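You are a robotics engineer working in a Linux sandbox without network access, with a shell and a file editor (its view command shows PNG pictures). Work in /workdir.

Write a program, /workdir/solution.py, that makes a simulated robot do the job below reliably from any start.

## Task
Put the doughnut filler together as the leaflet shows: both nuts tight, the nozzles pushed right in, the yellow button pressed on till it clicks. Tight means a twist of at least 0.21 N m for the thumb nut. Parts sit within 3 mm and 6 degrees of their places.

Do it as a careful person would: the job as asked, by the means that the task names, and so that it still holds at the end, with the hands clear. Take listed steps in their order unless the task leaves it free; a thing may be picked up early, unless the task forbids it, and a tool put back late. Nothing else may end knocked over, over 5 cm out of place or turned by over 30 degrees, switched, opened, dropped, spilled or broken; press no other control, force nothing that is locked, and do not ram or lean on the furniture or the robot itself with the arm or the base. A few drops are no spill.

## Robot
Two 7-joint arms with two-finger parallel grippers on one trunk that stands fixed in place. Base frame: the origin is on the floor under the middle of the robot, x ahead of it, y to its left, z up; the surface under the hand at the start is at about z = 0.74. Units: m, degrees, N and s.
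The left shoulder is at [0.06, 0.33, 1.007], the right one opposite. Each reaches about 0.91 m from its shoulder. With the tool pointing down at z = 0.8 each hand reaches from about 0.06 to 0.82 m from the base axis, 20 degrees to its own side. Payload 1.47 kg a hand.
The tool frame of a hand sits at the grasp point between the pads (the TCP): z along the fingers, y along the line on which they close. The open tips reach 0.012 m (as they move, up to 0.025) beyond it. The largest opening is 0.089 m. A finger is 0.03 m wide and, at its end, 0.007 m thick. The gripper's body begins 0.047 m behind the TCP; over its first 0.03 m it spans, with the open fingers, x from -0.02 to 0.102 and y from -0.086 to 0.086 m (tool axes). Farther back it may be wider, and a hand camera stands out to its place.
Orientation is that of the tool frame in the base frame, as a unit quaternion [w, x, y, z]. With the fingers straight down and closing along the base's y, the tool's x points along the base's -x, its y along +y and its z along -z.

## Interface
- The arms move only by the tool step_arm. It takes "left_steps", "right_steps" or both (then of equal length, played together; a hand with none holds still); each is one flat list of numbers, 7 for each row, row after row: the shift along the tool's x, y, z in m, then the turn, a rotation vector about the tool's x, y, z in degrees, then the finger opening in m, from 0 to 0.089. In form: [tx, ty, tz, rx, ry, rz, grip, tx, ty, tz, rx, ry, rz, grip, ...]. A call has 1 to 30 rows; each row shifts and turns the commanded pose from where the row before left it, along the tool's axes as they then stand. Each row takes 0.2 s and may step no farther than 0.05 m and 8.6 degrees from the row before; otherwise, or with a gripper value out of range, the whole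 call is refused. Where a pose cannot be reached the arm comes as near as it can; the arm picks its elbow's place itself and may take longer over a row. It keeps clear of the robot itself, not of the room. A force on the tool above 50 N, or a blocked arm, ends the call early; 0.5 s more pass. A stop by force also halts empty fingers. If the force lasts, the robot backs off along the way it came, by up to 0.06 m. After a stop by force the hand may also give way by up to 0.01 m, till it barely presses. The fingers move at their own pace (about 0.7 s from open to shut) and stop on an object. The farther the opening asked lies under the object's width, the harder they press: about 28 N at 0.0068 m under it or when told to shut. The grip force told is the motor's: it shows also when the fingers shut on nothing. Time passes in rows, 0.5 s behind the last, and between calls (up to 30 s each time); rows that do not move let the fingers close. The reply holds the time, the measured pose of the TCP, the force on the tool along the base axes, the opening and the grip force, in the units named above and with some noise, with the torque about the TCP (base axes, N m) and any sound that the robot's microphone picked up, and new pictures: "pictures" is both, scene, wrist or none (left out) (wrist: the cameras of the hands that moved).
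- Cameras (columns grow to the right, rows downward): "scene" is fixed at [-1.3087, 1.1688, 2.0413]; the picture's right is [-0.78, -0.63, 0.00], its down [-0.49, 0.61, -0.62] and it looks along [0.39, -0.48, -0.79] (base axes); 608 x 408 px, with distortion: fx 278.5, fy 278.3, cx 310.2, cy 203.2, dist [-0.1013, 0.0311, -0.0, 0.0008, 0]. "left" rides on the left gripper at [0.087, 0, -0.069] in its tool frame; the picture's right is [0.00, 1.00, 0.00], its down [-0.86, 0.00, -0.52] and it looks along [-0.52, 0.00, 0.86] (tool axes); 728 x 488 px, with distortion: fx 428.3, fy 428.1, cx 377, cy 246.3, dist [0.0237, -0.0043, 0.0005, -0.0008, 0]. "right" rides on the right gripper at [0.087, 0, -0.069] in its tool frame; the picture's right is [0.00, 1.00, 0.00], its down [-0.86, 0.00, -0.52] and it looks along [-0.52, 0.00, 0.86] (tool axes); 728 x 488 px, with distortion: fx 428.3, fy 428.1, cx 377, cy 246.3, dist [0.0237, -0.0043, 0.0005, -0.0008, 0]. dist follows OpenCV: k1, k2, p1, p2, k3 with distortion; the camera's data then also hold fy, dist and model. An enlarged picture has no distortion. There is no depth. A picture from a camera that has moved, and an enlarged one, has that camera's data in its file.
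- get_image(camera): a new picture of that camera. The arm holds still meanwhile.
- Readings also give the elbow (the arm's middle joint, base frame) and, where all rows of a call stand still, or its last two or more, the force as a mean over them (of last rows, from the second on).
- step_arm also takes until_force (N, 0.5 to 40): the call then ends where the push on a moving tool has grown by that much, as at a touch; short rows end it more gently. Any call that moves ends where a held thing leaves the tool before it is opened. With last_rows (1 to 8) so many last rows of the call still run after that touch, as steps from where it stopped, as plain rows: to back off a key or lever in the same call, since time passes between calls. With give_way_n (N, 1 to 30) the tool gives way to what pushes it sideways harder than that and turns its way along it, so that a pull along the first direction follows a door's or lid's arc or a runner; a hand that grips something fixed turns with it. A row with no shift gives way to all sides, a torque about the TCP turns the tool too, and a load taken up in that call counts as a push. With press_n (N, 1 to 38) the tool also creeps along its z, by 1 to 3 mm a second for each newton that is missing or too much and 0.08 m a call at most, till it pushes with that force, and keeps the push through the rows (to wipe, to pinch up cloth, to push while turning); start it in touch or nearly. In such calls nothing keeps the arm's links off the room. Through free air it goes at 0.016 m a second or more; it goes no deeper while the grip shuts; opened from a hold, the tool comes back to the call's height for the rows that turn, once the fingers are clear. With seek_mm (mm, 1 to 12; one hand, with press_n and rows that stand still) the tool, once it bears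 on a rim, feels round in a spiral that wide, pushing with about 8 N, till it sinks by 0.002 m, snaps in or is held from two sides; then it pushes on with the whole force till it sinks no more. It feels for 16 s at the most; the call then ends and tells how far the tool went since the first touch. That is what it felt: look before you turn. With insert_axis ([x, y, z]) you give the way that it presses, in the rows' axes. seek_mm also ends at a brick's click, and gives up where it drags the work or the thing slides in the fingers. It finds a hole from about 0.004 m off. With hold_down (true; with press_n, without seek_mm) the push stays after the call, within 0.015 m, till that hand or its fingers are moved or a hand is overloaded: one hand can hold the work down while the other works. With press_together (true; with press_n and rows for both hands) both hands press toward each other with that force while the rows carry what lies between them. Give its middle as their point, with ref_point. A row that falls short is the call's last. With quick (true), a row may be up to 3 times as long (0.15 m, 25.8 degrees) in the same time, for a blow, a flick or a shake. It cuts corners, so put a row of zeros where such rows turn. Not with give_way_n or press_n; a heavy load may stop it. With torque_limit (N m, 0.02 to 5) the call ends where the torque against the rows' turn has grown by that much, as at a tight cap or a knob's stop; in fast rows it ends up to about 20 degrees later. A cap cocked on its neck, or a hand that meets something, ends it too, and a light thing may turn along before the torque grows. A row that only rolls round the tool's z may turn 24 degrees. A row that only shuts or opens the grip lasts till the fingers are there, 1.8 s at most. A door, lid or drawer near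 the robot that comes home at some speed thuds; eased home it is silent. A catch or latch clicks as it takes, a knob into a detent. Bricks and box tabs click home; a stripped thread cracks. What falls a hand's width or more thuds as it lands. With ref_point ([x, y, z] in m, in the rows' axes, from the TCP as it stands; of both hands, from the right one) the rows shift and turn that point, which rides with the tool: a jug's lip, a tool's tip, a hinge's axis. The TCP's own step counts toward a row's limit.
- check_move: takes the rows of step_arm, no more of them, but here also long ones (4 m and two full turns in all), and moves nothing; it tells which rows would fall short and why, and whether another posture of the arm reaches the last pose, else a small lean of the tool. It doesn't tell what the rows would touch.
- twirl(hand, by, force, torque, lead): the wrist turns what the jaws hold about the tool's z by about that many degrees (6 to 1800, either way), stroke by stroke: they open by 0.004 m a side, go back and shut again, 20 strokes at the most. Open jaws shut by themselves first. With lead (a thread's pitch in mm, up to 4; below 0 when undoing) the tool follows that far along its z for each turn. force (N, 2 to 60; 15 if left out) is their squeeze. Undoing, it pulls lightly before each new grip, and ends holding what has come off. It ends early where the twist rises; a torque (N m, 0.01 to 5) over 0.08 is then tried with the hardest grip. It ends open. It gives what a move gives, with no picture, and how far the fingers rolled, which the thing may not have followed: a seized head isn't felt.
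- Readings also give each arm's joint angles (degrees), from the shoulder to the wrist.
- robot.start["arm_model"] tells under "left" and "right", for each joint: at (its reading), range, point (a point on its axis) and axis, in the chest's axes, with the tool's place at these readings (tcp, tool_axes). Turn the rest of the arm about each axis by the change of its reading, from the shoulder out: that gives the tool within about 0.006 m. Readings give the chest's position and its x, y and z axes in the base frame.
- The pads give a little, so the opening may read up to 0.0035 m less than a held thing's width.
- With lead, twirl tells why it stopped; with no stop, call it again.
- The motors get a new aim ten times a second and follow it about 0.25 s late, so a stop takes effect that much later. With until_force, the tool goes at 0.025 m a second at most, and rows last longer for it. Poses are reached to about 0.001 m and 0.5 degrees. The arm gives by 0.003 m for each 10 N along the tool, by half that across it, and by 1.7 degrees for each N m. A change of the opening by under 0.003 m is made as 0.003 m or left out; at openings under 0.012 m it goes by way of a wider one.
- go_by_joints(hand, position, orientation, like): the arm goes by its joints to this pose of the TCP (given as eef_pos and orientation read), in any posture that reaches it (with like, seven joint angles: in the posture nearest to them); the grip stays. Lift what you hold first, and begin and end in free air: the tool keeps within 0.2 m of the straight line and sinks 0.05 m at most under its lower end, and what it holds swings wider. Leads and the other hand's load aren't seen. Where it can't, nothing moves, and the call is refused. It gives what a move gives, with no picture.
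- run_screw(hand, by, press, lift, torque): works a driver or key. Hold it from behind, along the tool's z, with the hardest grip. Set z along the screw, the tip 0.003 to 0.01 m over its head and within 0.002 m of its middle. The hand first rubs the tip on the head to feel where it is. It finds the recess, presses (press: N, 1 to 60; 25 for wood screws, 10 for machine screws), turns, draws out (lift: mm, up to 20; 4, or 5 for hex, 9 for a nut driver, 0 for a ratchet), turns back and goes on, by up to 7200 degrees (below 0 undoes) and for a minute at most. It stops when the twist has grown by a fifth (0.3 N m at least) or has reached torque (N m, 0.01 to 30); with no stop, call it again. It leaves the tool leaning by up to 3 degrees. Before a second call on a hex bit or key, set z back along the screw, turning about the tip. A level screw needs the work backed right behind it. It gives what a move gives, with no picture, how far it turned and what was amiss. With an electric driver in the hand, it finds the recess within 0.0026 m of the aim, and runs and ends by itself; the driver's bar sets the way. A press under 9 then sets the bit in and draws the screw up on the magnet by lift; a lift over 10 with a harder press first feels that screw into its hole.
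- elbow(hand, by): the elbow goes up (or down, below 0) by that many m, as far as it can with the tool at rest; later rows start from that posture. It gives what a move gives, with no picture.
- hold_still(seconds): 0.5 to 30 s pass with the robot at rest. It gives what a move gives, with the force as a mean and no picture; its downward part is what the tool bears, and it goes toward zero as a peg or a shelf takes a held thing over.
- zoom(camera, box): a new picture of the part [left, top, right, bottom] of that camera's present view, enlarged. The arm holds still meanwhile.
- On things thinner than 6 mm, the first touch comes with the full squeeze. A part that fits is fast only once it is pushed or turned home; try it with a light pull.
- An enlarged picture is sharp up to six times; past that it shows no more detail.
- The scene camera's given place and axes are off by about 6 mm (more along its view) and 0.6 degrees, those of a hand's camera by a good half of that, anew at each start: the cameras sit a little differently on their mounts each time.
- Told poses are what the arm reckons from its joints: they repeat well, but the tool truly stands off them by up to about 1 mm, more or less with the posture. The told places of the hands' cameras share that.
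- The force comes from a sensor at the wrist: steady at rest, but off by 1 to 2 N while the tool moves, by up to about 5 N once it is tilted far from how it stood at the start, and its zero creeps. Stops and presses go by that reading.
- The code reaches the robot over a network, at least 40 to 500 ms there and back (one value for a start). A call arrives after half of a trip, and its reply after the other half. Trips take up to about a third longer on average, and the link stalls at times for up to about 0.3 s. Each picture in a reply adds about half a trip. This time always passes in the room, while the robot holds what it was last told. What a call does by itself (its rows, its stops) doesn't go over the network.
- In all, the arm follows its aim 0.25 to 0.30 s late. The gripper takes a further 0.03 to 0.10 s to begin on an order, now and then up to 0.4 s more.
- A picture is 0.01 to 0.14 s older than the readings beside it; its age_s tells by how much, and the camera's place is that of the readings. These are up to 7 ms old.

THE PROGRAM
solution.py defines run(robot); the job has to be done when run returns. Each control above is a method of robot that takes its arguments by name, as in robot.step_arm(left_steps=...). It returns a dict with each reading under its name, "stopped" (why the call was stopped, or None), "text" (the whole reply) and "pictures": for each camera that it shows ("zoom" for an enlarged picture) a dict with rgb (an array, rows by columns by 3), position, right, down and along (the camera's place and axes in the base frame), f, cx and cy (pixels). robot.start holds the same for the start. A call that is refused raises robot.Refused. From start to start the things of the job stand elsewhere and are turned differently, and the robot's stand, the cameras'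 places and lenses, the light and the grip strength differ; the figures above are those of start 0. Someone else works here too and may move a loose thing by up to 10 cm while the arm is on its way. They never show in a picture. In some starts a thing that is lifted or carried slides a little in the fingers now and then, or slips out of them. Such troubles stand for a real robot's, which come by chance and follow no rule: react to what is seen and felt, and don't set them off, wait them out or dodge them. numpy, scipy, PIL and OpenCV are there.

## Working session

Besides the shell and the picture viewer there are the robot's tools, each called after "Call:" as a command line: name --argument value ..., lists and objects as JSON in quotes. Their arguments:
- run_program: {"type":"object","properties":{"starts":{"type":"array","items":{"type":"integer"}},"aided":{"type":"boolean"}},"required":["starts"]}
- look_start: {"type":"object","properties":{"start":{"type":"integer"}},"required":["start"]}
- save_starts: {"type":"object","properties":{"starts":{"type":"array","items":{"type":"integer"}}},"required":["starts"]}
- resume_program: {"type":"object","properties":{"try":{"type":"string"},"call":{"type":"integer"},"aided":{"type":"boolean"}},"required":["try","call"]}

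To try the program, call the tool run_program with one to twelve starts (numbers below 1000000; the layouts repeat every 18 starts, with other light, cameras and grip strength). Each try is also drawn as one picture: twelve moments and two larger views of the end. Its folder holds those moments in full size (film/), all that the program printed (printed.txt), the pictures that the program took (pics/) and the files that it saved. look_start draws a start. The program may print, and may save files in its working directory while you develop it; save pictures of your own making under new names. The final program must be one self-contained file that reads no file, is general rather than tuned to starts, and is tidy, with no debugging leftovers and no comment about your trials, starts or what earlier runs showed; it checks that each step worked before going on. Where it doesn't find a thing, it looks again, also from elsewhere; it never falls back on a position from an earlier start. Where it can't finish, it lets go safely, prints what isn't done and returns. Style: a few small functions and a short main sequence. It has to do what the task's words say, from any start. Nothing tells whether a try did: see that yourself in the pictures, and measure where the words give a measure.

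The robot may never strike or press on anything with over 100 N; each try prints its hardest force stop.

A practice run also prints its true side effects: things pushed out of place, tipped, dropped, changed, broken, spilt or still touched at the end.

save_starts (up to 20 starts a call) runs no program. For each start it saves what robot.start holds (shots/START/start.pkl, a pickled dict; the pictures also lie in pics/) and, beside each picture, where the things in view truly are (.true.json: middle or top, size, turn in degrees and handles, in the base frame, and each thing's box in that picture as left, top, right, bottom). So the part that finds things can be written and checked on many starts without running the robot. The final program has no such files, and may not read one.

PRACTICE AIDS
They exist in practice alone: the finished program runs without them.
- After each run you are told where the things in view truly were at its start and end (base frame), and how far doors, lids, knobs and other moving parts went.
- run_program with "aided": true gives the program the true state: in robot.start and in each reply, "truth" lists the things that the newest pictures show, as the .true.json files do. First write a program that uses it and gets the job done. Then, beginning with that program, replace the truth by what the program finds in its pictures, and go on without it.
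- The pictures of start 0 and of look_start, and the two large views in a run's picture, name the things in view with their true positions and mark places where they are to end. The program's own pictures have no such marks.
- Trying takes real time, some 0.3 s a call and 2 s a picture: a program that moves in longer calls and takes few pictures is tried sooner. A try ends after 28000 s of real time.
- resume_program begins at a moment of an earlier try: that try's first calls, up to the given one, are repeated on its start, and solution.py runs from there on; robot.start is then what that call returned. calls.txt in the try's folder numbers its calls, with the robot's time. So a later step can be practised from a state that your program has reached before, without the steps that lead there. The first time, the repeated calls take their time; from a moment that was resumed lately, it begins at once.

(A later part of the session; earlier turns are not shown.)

```bash
cd /workdir; cat src/c_vision.py src/d_arm.py
```

```text
# ---------------------------------------------------------------- seeing

FLAT = np.array([4, 4, 0, 0, 0, 3.0])    # how far a fit may move a resting thing: x, y, z and three turns
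LOOSE = np.array([4, 4, 6, 8, 8, 8.0])
ARM_ERROR = np.array([0.4, 0.4, 0.4, 0.04, 0.04, 0.04])
RAY_STEPS = np.array([1.5, 3, 5, 8, 12, 17, 23, 30, 40, 52, 66, 82, 100, 125, 150])
OFFSETS = np.arange(-16, 16.1, 0.25)     # pixels across an edge


class View:
    """An undistorted hand-camera picture.

    `mount` is that camera's correction, shared by its views; `blockers` are point clouds that hide the table.
    """

    def __init__(self, picture, mount, blockers):
        self.K = np.array([[picture["f"], 0, picture["cx"]], [0, picture["fy"], picture["cy"]], [0, 0, 1]])
        self.told, self.mount = pose(*1000 * np.array(picture["position"])), mount
        axes = np.c_[picture["right"], picture["down"], picture["along"]]
        self.told[:3, :3] = Rotation.from_matrix(axes).as_matrix()
        rgb = np.ascontiguousarray(picture["rgb"])
        maps = cv2.initUndistortRectifyMap(self.K, np.array(picture["dist"]), None, self.K, rgb.shape[1::-1], cv2.CV_32F)
        self.rgb = cv2.remap(rgb, *maps, cv2.INTER_CUBIC, borderMode=cv2.BORDER_REPLICATE)
        smooth = cv2.GaussianBlur(self.rgb.astype(np.float32), (0, 0), 0.6)
        self.slopes = [(2 * cv2.Sobel(smooth, cv2.CV_32F, *d)).astype(np.int16) for d in ((1, 0), (0, 1))]
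        self.inside = np.pad(np.ones(np.subtract(rgb.shape[:2], 10), np.uint8), 5)
        self.open, self.responses = self.inside.copy(), {}
        for points in blockers:
            ahead = points[carry(inv(self.told), points)[:, 2] > 10]
            outline = cv2.convexHull(self.project(ahead).astype(np.int32))
            cv2.fillConvexPoly(self.open, outline, 0)
            cv2.polylines(self.open, [outline], True, 0, 16)

    def pose(self):
        return self.told @ twisted(self.mount)

    def project(self, points):
        q = carry(inv(self.pose()), points) @ self.K.T
        return q[..., :2] / np.maximum(q[..., 2:], 1)

    def pick(self, image, uv, *channel):
        """The image's values at these pixels; those outside get the border's."""
        u, v = [np.clip(uv[..., i] + 0.5, 0, image.shape[1 - i] - 1).astype(int) for i in (0, 1)]
        return image[(v, u) + channel]

    def outline(self, body, place, others=(), sparse=1):
        """The body's edge points that face the camera unhidden, and the edges' normals in the picture."""
        eye = self.pose()[:3, 3]
        edges = body.edges(sparse * body.spacing, carry(inv(place), eye))
        points, tangents = carry(place, edges[:, :3]), edges[:, 3:] @ place[:3, :3].T
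        rays = points[:, None] + unit(eye - points)[:, None] * RAY_STEPS[:, None]
        depth = np.min([body.distance(rays, place)] + [o.distance(rays) for o in others if o is not body], axis=0)
        along = self.project(points + 0.1 * tangents) - self.project(points)
        seen = (depth.min(1) > -0.1) & (norm(np.cross(tangents, unit(eye - points)), axis=1) > 0.3)
        return points[seen], unit(along[seen, ::-1] * [-1, 1])

    def response(self, spread):
        """For eight directions, how clear an edge lies within `spread` pixels."""
        if spread not in self.responses:
            gx, gy = np.float32(self.slopes) / 16
            angle = np.arctan2(2 * (gx * gy).sum(2), (gx * gx - gy * gy).sum(2)) / 2
            strength = np.clip(np.sqrt((gx * gx + gy * gy).sum(2)) / 14 - 0.2, 0, 1)
            disc = cv2.getStructuringElement(cv2.MORPH_ELLIPSE, (2 * spread + 1,) * 2)
            layers = [cv2.dilate(strength * (np.abs(np.cos(angle - k * np.pi / 8)) > 0.96), disc) for k in range(8)]
            self.responses = {spread: (255 * np.dstack(layers)).astype(np.uint8)}
        return self.responses[spread]

    def probe(self, body, others, held=False):
        """For each edge point in sight: its place, how its picture moves with it, and the edges at OFFSETS."""
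        points, normals = self.outline(body, body.pose, others)
        seen = self.pick(self.inside if held else self.open, self.project(points)) > 0
        points, normals = points[seen], normals[seen]
        if not len(points):
            return points, points, np.zeros((0, len(OFFSETS)))
        uv, tangents = self.project(points), normals[:, ::-1] * [-1, 1]
        probes = uv[:, None] + normals[:, None] * OFFSETS[:, None]
        slope = np.stack([sum(cv2.remap(g, (probes + k * tangents[:, None]).astype(np.float32), None, cv2.INTER_CUBIC)
                              for k in (-1.5, 0, 1.5)) / 48 for g in self.slopes], -1)
        across, along = [norm(np.einsum("nscd,nd->nsc", slope, d), axis=2) for d in (normals, tangents)]
        strength = np.maximum(across - 1.5 * along, 0) * (across >= maximum_filter1d(across, 5))
        strength[:, [0, -1]] = 0
        motion = np.stack([((self.project(points + 0.1 * e) - uv) * normals).sum(1) for e in np.eye(3)], 1) / 0.1
        return points, motion, strength ** 2 / (strength ** 2 + 25)


def jacobian(frame, points, motion):
    """How edge points move in the picture as they are shifted and turned in this frame."""
    motion = motion @ frame[:3, :3]
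    return np.c_[motion, np.radians(np.cross(carry(inv(frame), points), motion))]


def move(body, frame, delta):
    body.pose = frame @ twisted(delta) @ inv(frame) @ body.pose


def best_guess(J, edges, slack):
    """Tries many parameters within about `slack` of zero for those that put most points on edges."""
    random, best = np.random.default_rng(0), np.zeros((1, len(slack)))
    for pixels, blur in ((7, 1.8), (2, 1.2), (0.7, 0.8)):
        spread = np.linalg.cholesky(inv(J.T @ J / len(J) / pixels ** 2 * len(slack) / 2 + np.diag(slack ** -2.0)))
        tries = best[:, None] + random.normal(size=(len(best), 3000 // len(best), len(slack))) @ spread.T
        tries = np.vstack([best, *tries])
        gaps = np.arange(-12, 13) / 4
        worth = np.max([np.roll(edges, int(4 * g), 1) * np.exp(-0.5 * (g / blur) ** 2) for g in gaps], axis=0)
        worth[:, [0, -1]] = 0
        at = np.clip((tries @ J.T - OFFSETS[0]) * 4 + 0.5, 0, len(OFFSETS) - 1).astype(int)
        score = worth[np.arange(len(J)), at].mean(1) - 0.004 * ((tries / slack) ** 2).sum(1)
        best = tries[np.argsort(-score)[:12]]
    return best[0]


def refine(J, edges, step, so_far, slack, reaches=(1.2, 1.0, 0.8, 0.7, 0.7)):
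    """Least squares on the nearest edges; returns the step and how well each point then lies on an edge."""
    for reach in reaches:
        worth = edges * np.exp(-0.5 * ((OFFSETS - (J @ step)[:, None]) / reach) ** 2)
        weighted = J.T * worth.max(1)
        step = np.linalg.solve(weighted @ J + np.diag(slack ** -2.0),
                               weighted @ OFFSETS[worth.argmax(1)] - so_far / slack ** 2)
    return step, worth.max(1)


def fit(bodies, views, slack=FLAT, others=(), frame=None, held=False, least=8):
    """Moves the bodies as one onto the pictures' edges.

    Returns how well they fit, from 0 to 1, or NaN if fewer than `least` of their edge points are in sight.
    """
    frame = pose(*bodies[0].centre()) if frame is None else frame
    slack, total = np.maximum(slack, 1e-3), np.zeros(6)
    for first in (True, False):
        found = [view.probe(body, [*bodies, *others], held) for view in views for body in bodies]
        points, motion, edges = map(np.concatenate, zip(*found))
        if len(points) < (least if first else 1):
            return np.nan
        J, some = jacobian(frame, points, motion), slice(None, None, 1 + len(points) // 500)
        step = best_guess(J[some], edges[some], slack) if first else np.zeros(6)
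        step, worth = refine(J, edges, step, total, slack)
        total += step
        for body in bodies:
            move(body, frame, step)
    return worth.sum() / (len(worth) + 5)


def calibrate(bodies, views):
    """Finds one camera's mount, and the resting bodies' places, from where each view alone puts each body."""
    slack = np.r_[3, 3, 5, 0.3, 0.3, 0.3, np.tile(2 * FLAT, len(bodies)), np.tile(ARM_ERROR, len(views))] + 1e-3
    rows, misses = [], []
    for (i, body), (j, view) in itertools.product(enumerate(bodies, 1), enumerate(views, 1 + len(bodies))):
        points, motion, edges = view.probe(body, bodies)
        if len(points) < 100:
            continue
        own, free = jacobian(pose(*body.centre()), points, motion), np.array([6, 6, 6, 0.3, 0.3, 1.0])
        step, worth = refine(own, edges, best_guess(own, edges, free), 0, free)
        if worth.mean() > 0.35:
            J = np.zeros((len(points), len(slack)))
            J[:, :6] = J[:, 6 * j:6 * j + 6] = -jacobian(view.pose(), points, motion)
            J[:, 6 * i:6 * i + 6] = own
            rows.append(J * np.sqrt(worth)[:, None])
            misses.append(own @ step * np.sqrt(worth))
    if len(rows) < 3:
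        raise Setback("a hand camera could not be calibrated")
    J, so_far = np.vstack(rows), np.r_[views[0].mount, np.zeros(len(slack) - 6)]
    step = np.linalg.solve(J.T @ J + np.diag(slack ** -2.0), J.T @ np.concatenate(misses) - so_far / slack ** 2)
    views[0].mount += step[:6]
    for body, delta in zip(bodies, step[6:].reshape(-1, 6)):
        move(body, pose(*body.centre()), delta)


def scan(body, views, places, span, step):
    """Slides the body over a grid round each of these places; returns the best pose for each, best first."""
    ticks = np.arange(-span, span + 0.1, step)
    grid = np.array([(x, y, 0) for x in ticks for y in ticks])
    spreads = [int(np.clip(step * view.K[0, 0] / 2 / norm((view.pose() - places[0])[:3, 3]), 1, 5)) for view in views]
    ranked = []
    for place in places:
        score, count = np.zeros(len(grid)), np.full(len(grid), 25.0)
        for view, spread in zip(views, spreads):
            points, normals = view.outline(body, place, sparse=2)
            uv = view.project(points + grid[:, None])
            direction = np.round(np.arctan2(normals[:, 1], normals[:, 0]) * 8 / np.pi).astype(int) % 8
            seen = view.pick(view.open, uv)
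            score += (view.pick(view.response(spread), uv, direction) * seen).sum(1) / 255
            count += seen.sum(1)
        ranked.append(((score / count).max(), shifted(place, grid[(score / count).argmax()])))
    return sorted(ranked, key=lambda item: -item[0])


def hues(rgb):
    """Hue in degrees from -60 to 300, or NaN where the colour is pale or dark."""
    hsv = cv2.cvtColor(rgb.reshape(1, -1, 3).astype(np.float32), cv2.COLOR_RGB2HSV)[0]
    return np.where((hsv[:, 1] > 0.2) & (hsv[:, 2] > 35), (hsv[:, 0] + 60) % 360 - 60, np.nan)


def blue_boards(views):
    """Rough poses of the two blue drying boards, the left one first."""
    x, y = np.mgrid[150:1050:5, -900:1000:5]
    points = np.c_[x.ravel(), y.ravel(), np.full(x.size, TABLE + BOARD_TOP)]
    votes = np.zeros(x.size)
    for view in views:
        uv = view.project(points)
        votes += view.pick(view.open, uv) * np.where(np.abs(hues(view.pick(cv2.blur(view.rgb, (3, 3)), uv)) - 215) < 30, 1, -0.5)
    blue = cv2.morphologyEx((votes > 0).reshape(x.shape).astype(np.uint8), cv2.MORPH_OPEN, np.ones((2, 2)))
    blue = cv2.morphologyEx(blue, cv2.MORPH_CLOSE, np.ones((11, 11)))
    matches = []
    for yaw in range(0, 180, 3):
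        a, b, _ = np.abs(np.mgrid[-250:251:5, -250:251:5, :1].reshape(3, -1).T @ pose(yaw=yaw)[:3, :3]).T
        edge = np.maximum(a - 125, b - 165).reshape(101, 101)
        overlap = cv2.filter2D(np.float32(blue), -1, np.select([edge < 0, edge < 30], [1, -0.5]), borderType=0)
        matches += [(overlap.flat[i], yaw, i) for i in np.flatnonzero(overlap == cv2.dilate(overlap, np.ones((41, 41))))
                    if overlap.flat[i] > 1500]
    boards = []
    for _, yaw, i in sorted(matches, reverse=True):
        if all(norm(points[i, :2] - board[:2, 3]) > 240 for board in boards):
            boards.append(pose(*points[i, :2], TABLE, yaw))
    return sorted(boards[:2], key=lambda T: -T[1, 3])


# ---------------------------------------------------------------- the arms

CAMERA = pose(87, 0, -69, pitch=-31.1) @ pose(yaw=90)
WIDE = 89.0
JOINT_RANGES = np.array([[-140, 140], [-80, 118], [-175, 175], [38, 181], [-175, 175], [-95, 178], [-175, 175.0]])
UPPER_ARM, FOREARM, WRIST = np.array([[52.5, 0, 293], [-77.5, 0, 342.5], [-76, 0, 247]])


def about(axis, angles):
    return Rotation.from_rotvec(np.outer(angles, np.eye(3)[axis])).as_matrix()


def posture(side, T):
    """The easiest joint angles for this tool pose and their strain (inf if out of reach); side is +1 for left."""
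    q7 = np.radians(np.arange(-174, 175, 2.0)).repeat(2)
    R6 = T[:3, :3] @ np.diag([-1, -1, 1]) @ about(2, -q7)
    d6 = (T[:3, 3] - shoulder(side)) @ R6 - WRIST
    with np.errstate(invalid="ignore"):
        cosine = ((d6 ** 2).sum(1) - UPPER_ARM @ UPPER_ARM - FOREARM @ FOREARM) / 2 / norm(UPPER_ARM) / norm(FOREARM)
        q4 = np.arccos(cosine) + np.arctan2(*UPPER_ARM[::2]) - np.arctan2(*FOREARM[::2])
        d4 = about(1, -np.nan_to_num(q4)) @ UPPER_ARM + FOREARM
        swing = np.arccos(d4[:, 2] / np.hypot(d6[:, 0], d6[:, 2]))
    q6 = np.arctan2(-d6[:, 0], d6[:, 2]) + np.resize([1, -1], len(q7)) * swing
    solved = np.isfinite(q4 + q6)
    if not solved.any():
        return None, np.inf
    q4, q6, q7, d4, d6, R6 = (a[solved] for a in (q4, q6, q7, d4, d6, R6))
    d5 = np.einsum("nij,nj->ni", about(1, q6), d6)
    q5 = np.arctan2(-d5[:, 1] * d4[:, 0], d5[:, 0] * d4[:, 0])
    R3 = R6 @ about(1, -q6) @ about(2, -q5) @ about(1, -q4)
    q = np.c_[np.arctan2(R3[:, 1, 2], R3[:, 0, 2]), np.arccos(np.clip(R3[:, 2, 2], -1, 1)),
              np.arctan2(R3[:, 2, 1], -R3[:, 2, 0]), q4, q5, q6, q7]
    q = np.degrees(q) * np.resize([-side, 1], 7)
    q = np.vstack([q, q * [1, -1, 1, 1, 1, 1, 1] + [180, 0, 180, 0, 0, 0, 0]])
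    middle = JOINT_RANGES.mean(1)
    q = (q - middle + 180) % 360 - 180 + middle
    room = np.minimum(q - JOINT_RANGES[:, 0], JOINT_RANGES[:, 1] - q)
    strain = (q[:, 2] / 60) ** 2 + (q[:, 4] / 60) ** 2 + (np.maximum(0, 20 - room) ** 2).sum(1) / 200
    strain[(room.min(1) < 0) | (strain > 4)] = np.inf
    return q[strain.argmin()], strain.min()


def shoulder(side):
    return np.array([60, 330 * side, 1007.0])


class Arm:
    def __init__(self, robot, hand):
        self.robot, self.hand, self.side = robot, hand, 1 if hand == "left" else -1
        self.mount, self.opening = np.zeros(6), WIDE
        self.load, self.hold = None, None       # the held part and its pose in the tool frame
        self.seen = None                        # that pose as the camera alone makes it out
        self.origin = None                      # where the held part was taken from
        self.heard = ""                         # the sounds since this was last cleared
        self.read(robot.start)
        self.aim = self.pose                    # the commanded pose

    def read(self, reply):
        self.reply, self.width = reply, 1000 * reply[self.hand + "_width"]
        self.force = np.array(reply[self.hand + "_ft_force"])
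        self.pose = pose(*1000 * np.array(reply[self.hand + "_eef_pos"]))
        self.pose[:3, :3] = Rotation.from_quat(np.roll(reply[self.hand + "_orientation"], -1)).as_matrix()
        if self.load:
            self.load.pose = self.pose @ self.hold

    def call(self, control, aim=None, **arguments):
        """Works a control that is meant to end at `aim`; returns why it stopped early, if it did."""
        try:
            self.read(getattr(self.robot, control)(**arguments))
        except self.robot.Refused as refusal:
            raise Setback(f"{control} was refused: {refusal}") from None
        self.aim = self.pose if aim is None or self.reply["stopped"] or self.off(aim) > 8 else aim
        self.heard += "".join(line for line in self.reply["text"].splitlines() if line.startswith("heard"))
        if self.load and (not self.grips(self.load) or "left the tool" in (self.reply["stopped"] or "")):
            part, self.load = self.load, None
            raise Setback(f"the {part.name} slipped out of the fingers")
        return self.reply["stopped"]

    def grips(self, part):
        return self.width > max(0.8, part.width - 5)

    def play(self, rows, aim=None, **options):
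        """Plays rows of (shift, turn) at the present opening."""
        steps = [float(v) for row in rows for v in (*np.divide(row[:3], 1000), *row[3:], self.opening / 1000)]
        return self.call("step_arm", aim, **{self.hand + "_steps": steps}, **options)

    def follow(self, poses, **options):
        for first in range(0, len(poses), 30):
            leg = poses[first:first + 30]
            rows = [np.r_[(B - A)[:3, 3] @ A[:3, :3], turn_between(A, B)] for A, B in zip([self.aim, *leg], leg)]
            if self.play(rows, leg[-1], **options) or self.off(leg[-1]) > 8:
                break
        return self.reply["stopped"]

    def path(self, T, pace, roll=0.0):
        """Poses on the straight way to T, `pace` mm apart; so much of the turn is made by rolling the wrist."""
        unrolled = T @ pose(yaw=-roll)
        rows = max(norm((T - self.aim)[:3, 3]) / pace, (norm(turn_between(self.aim, unrolled)) + abs(roll)) / 7)
        return [between(self.aim, unrolled, s) @ pose(yaw=s * roll) for s in np.linspace(0, 1, int(rows + 2))[1:]]

    def feel(self, T, pace, force):
        """Moves toward T till something pushes back with this force."""
        return self.follow(self.path(T, pace), until_force=force)

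    def go(self, T, pace=35.0):
        """Glides through free air and makes sure of getting there."""
        stopped = self.follow(self.path(T, pace))
        if not stopped and self.off(T) > 2:
            note("  go: off by %.1f" % self.off(T))  #DEV
            self.aim = self.pose
            stopped = self.follow(self.path(T, 10))
        if stopped or self.off(T) > 8:
            raise Setback(f"the {self.hand} hand did not arrive ({stopped or 'out of reach'})")

    def off(self, T):
        return max(norm((T - self.pose)[:3, 3]), norm(turn_between(self.pose, T)))

    def swing(self, T):
        """Goes by the joints; for use between poses high over the table."""
        joints, strain = posture(self.side, T)
        if strain == np.inf:
            raise Setback(f"the {self.hand} hand cannot reach that far")
        orientation = np.roll(Rotation.from_matrix(T[:3, :3]).as_quat(), 1)
        if self.call("go_by_joints", T, hand=self.hand, position=(T[:3, 3] / 1000).tolist(),
                     orientation=orientation.tolist(), like=joints.tolist()):
            raise Setback(f"the {self.hand} arm was stopped: {self.reply['stopped']}")

    def grip(self, opening):
        self.opening = float(np.clip(opening, 0, WIDE))
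        self.play(np.zeros((1, 6)), self.aim)

    def look(self):
        self.play(np.zeros((1, 6)), self.aim, pictures="wrist")
        picture = self.reply["pictures"][self.hand]
        blockers = [carry(self.pose, cloud) for cloud in gripper(round(self.width)).clouds[:8]]
        if self.load:
            blockers.append(carry(self.load.pose, self.load.hull))
        return View(picture, self.mount, blockers)

    def outward(self, point):
        """The bearing of a point from this arm's shoulder."""
        dx, dy, _ = point - shoulder(self.side)
        return np.degrees(np.arctan2(dy, dx))

    def viewpoint(self, target, turn, height):
        """A tool pose, at least `height` up, whose camera looks at the target from about overhead."""
        for lean, tilt in itertools.product(range(0, 60, 8), (15, 30)):
            T = pose(*target, self.outward(target), -lean) @ pose(yaw=turn, pitch=tilt) @ DOWN
            sight = (T @ CAMERA)[:3, 2]
            T = shifted(T, -T[:3, :3] @ CAMERA[:3, 3])
            T = shifted(T, sight * (height - T[2, 3]) / sight[2])
            if sight[2] < -0.6 and posture(self.side, T)[1] < 1.5:
                return T
        return None
```

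```bash
cd /workdir; cat src/e_survey.py src/f_plan.py
```

```text
# ---------------------------------------------------------------- the worktop

SWING_MARGIN, CARRY_MARGIN, PEG_TOP = 65, 14, 46


class Bench:
    """The two arms and what is known of the things in front of them."""

    def __init__(self, robot):
        self.arms = [Arm(robot, "left"), Arm(robot, "right")]
        self.parts = make_parts()
        self.boards = [Body([Box(250, 330, 0, BOARD_TOP)], spacing=8) for _ in RESTS]
        self.machine = [self.parts["base"]]
        self.keep_out = [Body([Cone(85, TABLE, 85, 1100)], pose(*shoulder(arm.side)[:2])) for arm in self.arms]

    def things(self, *without):
        return [b for b in (*self.parts.values(), *self.boards) if b.pose is not None and b not in without]

    def ceiling(self, *without):
        return max(body.top() for body in self.things(*without)) if self.things() else TABLE + 150

    def above(self, T, load, hold, margin):
        """T raised till the hand and its load are this much higher than everything on the table."""
        lowest = carry(T, gripper(0).hull)[:, 2].min()
        if load:
            lowest = min(lowest, carry(T @ hold, load.hull)[:, 2].min())
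        return shifted(T, [0, 0, max(0, self.ceiling(load) + margin - lowest)])

    def aloft(self, arm, T, load=None, hold=None, margin=SWING_MARGIN):
        """The pose above T, drawn in toward the shoulder as far as needed; None if out of reach."""
        T = self.above(T, load, hold, margin)
        inward = unit((shoulder(arm.side) - T[:3, 3]) * [1, 1, 0])
        for distance in range(0, 200, 25):
            if posture(arm.side, shifted(T, inward * distance))[1] < 3:
                return shifted(T, inward * distance)
        return None

    def rise(self, arm):
        high = self.aloft(arm, arm.aim, arm.load, arm.hold)
        if high is not None and high[2, 3] > arm.aim[2, 3] + 5:
            arm.go(high, 20 if arm.load else 35)

    def park(self, arm):
        spot = pose(290, 500 * arm.side, 1110, 90 * arm.side) @ DOWN
        if arm.off(spot) > 10:
            self.rise(arm)
            arm.swing(spot)

    def swing_over(self, arm, T):
        """Brings the tool high over T by way of the free air, with the other arm out of the way."""
        self.park(self.arms[arm is self.arms[0]])
        self.rise(arm)
        high = self.aloft(arm, T, arm.load, arm.hold)
        if high is None:
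            raise Setback(f"the {arm.hand} hand cannot get over that place")
        if arm.off(high) > 3:
            arm.swing(high)

    def low_way(self, arm, T):
        """Poses on the straight way to over T that keep the hand and its load just clear of what lies below."""
        ground = relief([(body, body.pose) for body in self.things(arm.load) + self.keep_out])
        ground = np.maximum(cv2.dilate(ground, np.ones((7, 7))), TABLE + PEG_TOP) + CARRY_MARGIN
        roll = arm.side * (arm.reply[arm.hand + "_joint angles"][6] - posture(arm.side, T)[0][6])
        poses, hand = [arm.aim] + arm.path(T, 18, roll), gripper(arm.load.width)
        needs = [U[2, 3] + (ground + relief([(hand, U), (arm.load, U @ arm.hold)], -1)).max() for U in poses]
        rows = np.arange(len(poses))
        heights = np.max([need - 25 * np.maximum(abs(rows - row) - 1, 0) for row, need in enumerate(needs)], axis=0)
        heights = np.max([heights, arm.aim[2, 3] - 25 * rows, T[2, 3] - 25 * rows[::-1]], axis=0)
        return [shifted(U, (height - U[2, 3]) * UP) for U, height in zip(poses, heights)]

    def carry_over(self, arm, T):
        """Carries the load over T, slowly and low down; by the joints only where that way is out of reach."""
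        self.park(self.arms[arm is self.arms[0]])
        if posture(arm.side, T)[1] < np.inf:
            poses = self.low_way(arm, T)
            if all(posture(arm.side, U)[1] < np.inf for U in poses):
                arm.go(poses[0], 15)
                if DROP(arm, poses): return  #DEV
                arm.follow(poses[1:])
                note("  carried", np.array([U[2, 3] - TABLE for U in poses]).round()[::3], "off %.1f" % arm.off(poses[-1]), arm.reply["stopped"], np.array(arm.reply[arm.hand + "_joint angles"]))  #DEV
                if arm.off(poses[-1]) < 8:
                    return
        note("  carry by joints")  #DEV
        self.swing_over(arm, T)

    def travel(self, arm, T):
        self.swing_over(arm, T)
        arm.go(T)

    def look_at(self, arm, target, turns, height=1050):
        """Pictures of a spot with the hand turned these ways; ways out of reach are left out."""
        views = []
        for turn in turns:
            T = arm.viewpoint(np.array(target, float), turn * arm.side, max(height, self.ceiling() + 95))
            if T is not None:
                self.swing_over(arm, T)
                views.append(arm.look())
        return views


def survey(bench):
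    """Finds the boards and the base, calibrates the hand cameras on them, and notes the parts' rests."""
    views, boards = {arm: [] for arm in bench.arms}, []
    for x in (540, 720):
        for arm, y in itertools.product(bench.arms, (60, 330, 600)):
            views[arm] += bench.look_at(arm, (x, y * arm.side, TABLE), [-60], 1110)
        boards = blue_boards(sum(views.values(), []))
        if len(boards) == 2:
            break
    else:
        raise Setback("the drying boards were not found")
    for arm, board in list(zip(bench.arms, boards))[::-1]:
        views[arm] += bench.look_at(arm, board[:3, 3], (-135, -50, 50, 135))
    read_survey(bench, views)


def laden_board(bench, board, rests):
    """A board with its parts on their rests, as one body."""
    solids = list(board.solids)
    for name, rest in rests.items():
        for solid in map(copy.copy, bench.parts[name].solids):
            solid.at = rest @ solid.at
            solids.append(solid)
    return Body(solids, spacing=6)


def read_survey(bench, views):
    laden = [laden_board(bench, *pair) for pair in zip(bench.boards, RESTS)]
    roughs = blue_boards(sum(views.values(), []))
    for arm, rough in zip(bench.arms, roughs):
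        places = [rough @ pose(yaw=half + turn) for half in (0, 180) for turn in (-6, -3, 0, 3, 6)]
        options = [(*scan(body, views[arm][-4:], places, 30, 10)[0], body) for body in laden if body.pose is None]
        _, place, body = max(options, key=lambda option: option[0])
        body.pose = scan(body, views[arm][-4:], [place @ pose(yaw=turn) for turn in range(-2, 3)], 9, 3)[0][1]
        calibrate([body], views[arm])
    base, middle = bench.parts["base"], pose(*(laden[0].pose + laden[1].pose)[:3, 3] / 2)
    best = clearest(sum(views.values(), []), middle[:3, 3], 3)
    base.pose = scan(base, best, [middle @ pose(yaw=yaw) for yaw in range(0, 360, 5)], 160, 8)[0][1]
    fit([base], best)
    for arm in bench.arms:
        calibrate(laden, views[arm])
    for board, body, rests in zip(bench.boards, laden, RESTS):
        board.pose = body.pose
        for name, rest in rests.items():
            bench.parts[name].pose = body.pose @ rest
    leaflet = laden[0].pose @ pose(20, 200, roll=-25)
    bench.keep_out.append(Body([Box(600, 10, z, z + 31) for z in range(0, 310, 31)], leaflet))


def clearest(views, point, count):
    """The views that show most of the table round a point."""
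    around = point + np.array([(x, y, 20) for x in range(-120, 121, 30) for y in range(-120, 121, 30)])
    return sorted(views, key=lambda view: -view.pick(view.open, view.project(around)).mean())[:count]


def lies(part, spot, tilt, step):
    """The poses in which a part can rest on a level spot with this tilt, `step` degrees apart."""
    turns = [0] if part.ways > 2 and tilt % 180 == 0 else range(0, 360 // min(part.ways, 2 - (tilt > 0)), step)
    rest = pose(pitch=tilt)
    rest = shifted(rest, -np.r_[carry(rest, part.middle)[:2], carry(rest, part.hull)[:, 2].min()])
    return [pose(*spot, turn) @ rest for turn in turns]


def settle(part, views, others):
    """Fits a part that may lie in any way on anything; the fit counts only if the part then rests on something."""
    fit([part], views, LOOSE, others)
    quality = fit([part], views, LOOSE / 3, others)
    return quality if part.pose[2, 3] < TABLE + 300 and abs(clearance(part, part.pose, others)) < 4 else 0


def pick_out(bench, part, views, spot):
    """Searches the pictures for a part round a spot; says whether it was found."""
    last, others = part.pose, bench.things(part, *(bench.machine if part in bench.machine else ()))
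    if fit([part], views, FLAT, others) > 0.5 and clearance(part, part.pose, others) < 3:
        note("  find: still there", desc(inv(last) @ part.pose))  #DEV
        return True
    levels = {0} if part in bench.machine else {0, BOARD_TOP + 4} | {round(body.top() - TABLE) for body in bench.machine[2:3]}
    guesses, found = [], [(0, last)]
    for tilt, level in itertools.product(part.tilts, levels):
        guesses += scan(part, views, lies(part, [*spot[:2], TABLE + level], tilt, 6 if part.radius > 60 else 15), 150, 5)[:3]
    for score, part.pose in sorted(guesses, key=lambda guess: -guess[0])[:12]:
        found.append((settle(part, views, others), part.pose))
        note("  find", part.name, [v.index for v in views], "%.2f %.2f" % (score, found[-1][0]), desc(part.pose), "%.1f" % clearance(part, part.pose, others))  #DEV
    quality, best = max(found, key=lambda item: item[0])
    part.pose = best if quality > 0.45 else last
    return quality > 0.45


def find(bench, part):
    """Looks for a part round the spot where it was last, and then all over the table."""
    last = part.pose
    spots = [part.centre()] + [carry(board.pose, np.array([x, 0, 0])) for board in bench.boards for x in (-100, 100)]
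    for spot in spots + [bench.parts["base"].centre()]:
        spot[2] = TABLE + BOARD_TOP
        arm = min(bench.arms, key=lambda arm: norm(shoulder(arm.side) - spot))
        if not arm.load:
            arm.grip(WIDE)
        views = bench.look_at(arm, spot, (-90, 0, 90), 1000)
        if views and pick_out(bench, part, views, spot):
            for rider in bench.machine[1:] if part is bench.machine[0] else ():
                rider.pose = part.pose @ inv(last) @ rider.pose
            return
    raise Setback(f"the {part.name} was not found")


# ---------------------------------------------------------------- planning

HOVER = 50.0            # how far the empty hand stands back along its fingers
Plan = collections.namedtuple("Plan", "cost arm grasp target")


def opening_for(part):
    return part.width + (8 if part.name.startswith("nozzle") else 14)


def sweeps_clear(body, hold, poses, others):
    """Whether a body that rides on the tool touches nothing on the straight ways between these poses."""
    for A, B in zip(poses, poses[1:]):
        for share in np.linspace(0, 1, 2 + int(norm((B - A)[:3, 3]) / 30)):
            if clearance(body, between(A, B, share) @ hold, others) < 0.4:
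                return False
    return True


def stop_is_clear(bench, arm, part, grasp, place, away):
    """Whether the hand gets to a part at this place empty, and off with it by `away` and upward."""
    T, hold, others = place @ grasp, inv(grasp), bench.things(part) + bench.keep_out
    back, off, opened, shut = T @ pose(z=-HOVER), shifted(T, away), gripper(opening_for(part)), gripper(part.width)
    if not (sweeps_clear(shut, np.eye(4), [T, off], others) and sweeps_clear(opened, np.eye(4), [T, back], others)):
        return False
    empty, laden = bench.aloft(arm, back), bench.aloft(arm, off, part, hold, CARRY_MARGIN)
    return (empty is not None and laden is not None and sweeps_clear(opened, np.eye(4), [back, empty], others)
            and sweeps_clear(shut, np.eye(4), [off, laden], others) and sweeps_clear(part, hold, [off, laden], others))


def best_stop(bench, arm, part, grasp, places, away):
    """The least strain with which the hand can have the part at one of these places, and the tool's pose there."""
    options = []
    for way in [way for place in places for way in part.alike(place)]:
        T = way @ grasp
        possible = T[2, 2] < 0.05 and carry(T, gripper(part.width).hull)[:, 2].min() > TABLE
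        strain = posture(arm.side, T)[1] if possible else np.inf
        if strain < np.inf:
            strain = max(strain, *(posture(arm.side, U)[1] for U in (T @ pose(z=-HOVER), shifted(T, away))))
            options.append((strain + 3 * (1 + T[2, 2]), way))
    for strain, way in sorted(options, key=lambda option: option[0]):
        if strain < np.inf and stop_is_clear(bench, arm, part, grasp, way, away):
            return strain, way @ grasp
    return np.inf, None


def plan_move(bench, part, targets, away=30 * UP, upright=False, lift=30 * UP):
    """The easiest hand and grasp to take the part to a target, coming in from `away`; None if there is none."""
    best = Plan(np.inf, None, None, None)
    for (cost, grasp), arm in itertools.product(part.grasps, bench.arms):
        if cost < best.cost and not (upright and norm(grasp[:2, 2:]) > 0.01):
            taking, source = best_stop(bench, arm, part, grasp, [part.pose], lift)
            if cost + taking < best.cost:
                giving, target = best_stop(bench, arm, part, grasp, targets, away)
                if cost + taking + giving < best.cost:
                    best = Plan(cost + taking + giving, arm, inv(part.pose) @ source, target @ inv(source) @ part.pose)
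    return best if best.arm else None


def seat_of(bench, step):
    return bench.parts[step.host].pose @ step.seat


def approach_of(bench, step):
    return seat_of(bench, step)[:3, 2] * (step.travel + 20)


def misfit(bench, step):
    """How far a part is off its seat: sideways, short of it along its axis, and turned."""
    part = bench.parts[step.part]
    seat = nearest_way(part, seat_of(bench, step))
    shift, turn = carry(inv(seat) @ part.pose, part.middle) - part.middle, turn_between(seat, part.pose)
    return norm(shift[:2]), shift[2], norm(turn[:2] if part.ways > 2 else turn)


def nearest_way(part, place):
    return min(part.alike(place), key=lambda way: norm(turn_between(way, part.pose)))


def plan_step(bench, step):
    target = seat_of(bench, step) @ pose(z=step.left)
    return plan_move(bench, bench.parts[step.part], [target], approach_of(bench, step))


def plan_hold(bench, step):
    """A hold on a part that is entered on its seat; for a nut, one that can turn it."""
    part, away = bench.parts[step.part], approach_of(bench, step)
    return plan_move(bench, part, [part.pose], away, part.name.startswith("nut"), away)


def plan_relay(bench, step):
    """A move to a free rest on a board, from where the part can be fitted or at least lies better."""
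    part = bench.parts[step.part]
    start, others = part.pose, bench.things(part)
    now = np.degrees(np.arccos(np.clip(start[2, 2], -1, 1)))
    spots = [(board.pose @ rest)[:3, 3] + UP for board, rests in zip(bench.boards, RESTS)
             for rest in rests.values() if rest[2, 3] == BOARD_TOP]
    spots.sort(key=lambda spot: norm(spot - seat_of(bench, step)[:3, 3]))
    for tilt, spot in itertools.product([tilt for tilt in part.tilts if tilt < now + 20], spots):
        places = [place for place in lies(part, spot, tilt, 45) if clearance(part, place, others) > 0.5]
        plan = plan_move(bench, part, places) if places else None
        if plan:
            part.pose = plan.target
            helps = tilt < now - 45 or plan_step(bench, step)
            part.pose = start
            if helps:
                return plan
    raise Setback(f"no hand can bring the {part.name} to its place")


def steps_out_of_reach(bench, place):
    """How many of the steps up to the nuts no hand could do with the base at this place."""
    known, count = {part: part.pose for part in bench.parts.values()}, 0
    bench.parts["base"].pose = place
    for step in STEPS[:8]:
        count += plan_step(bench, step) is None
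        bench.parts[step.part].pose = seat_of(bench, step)
        count += step.part.startswith("nut") and plan_hold(bench, step) is None
    for part, old in known.items():
        part.pose = old
    return count
```

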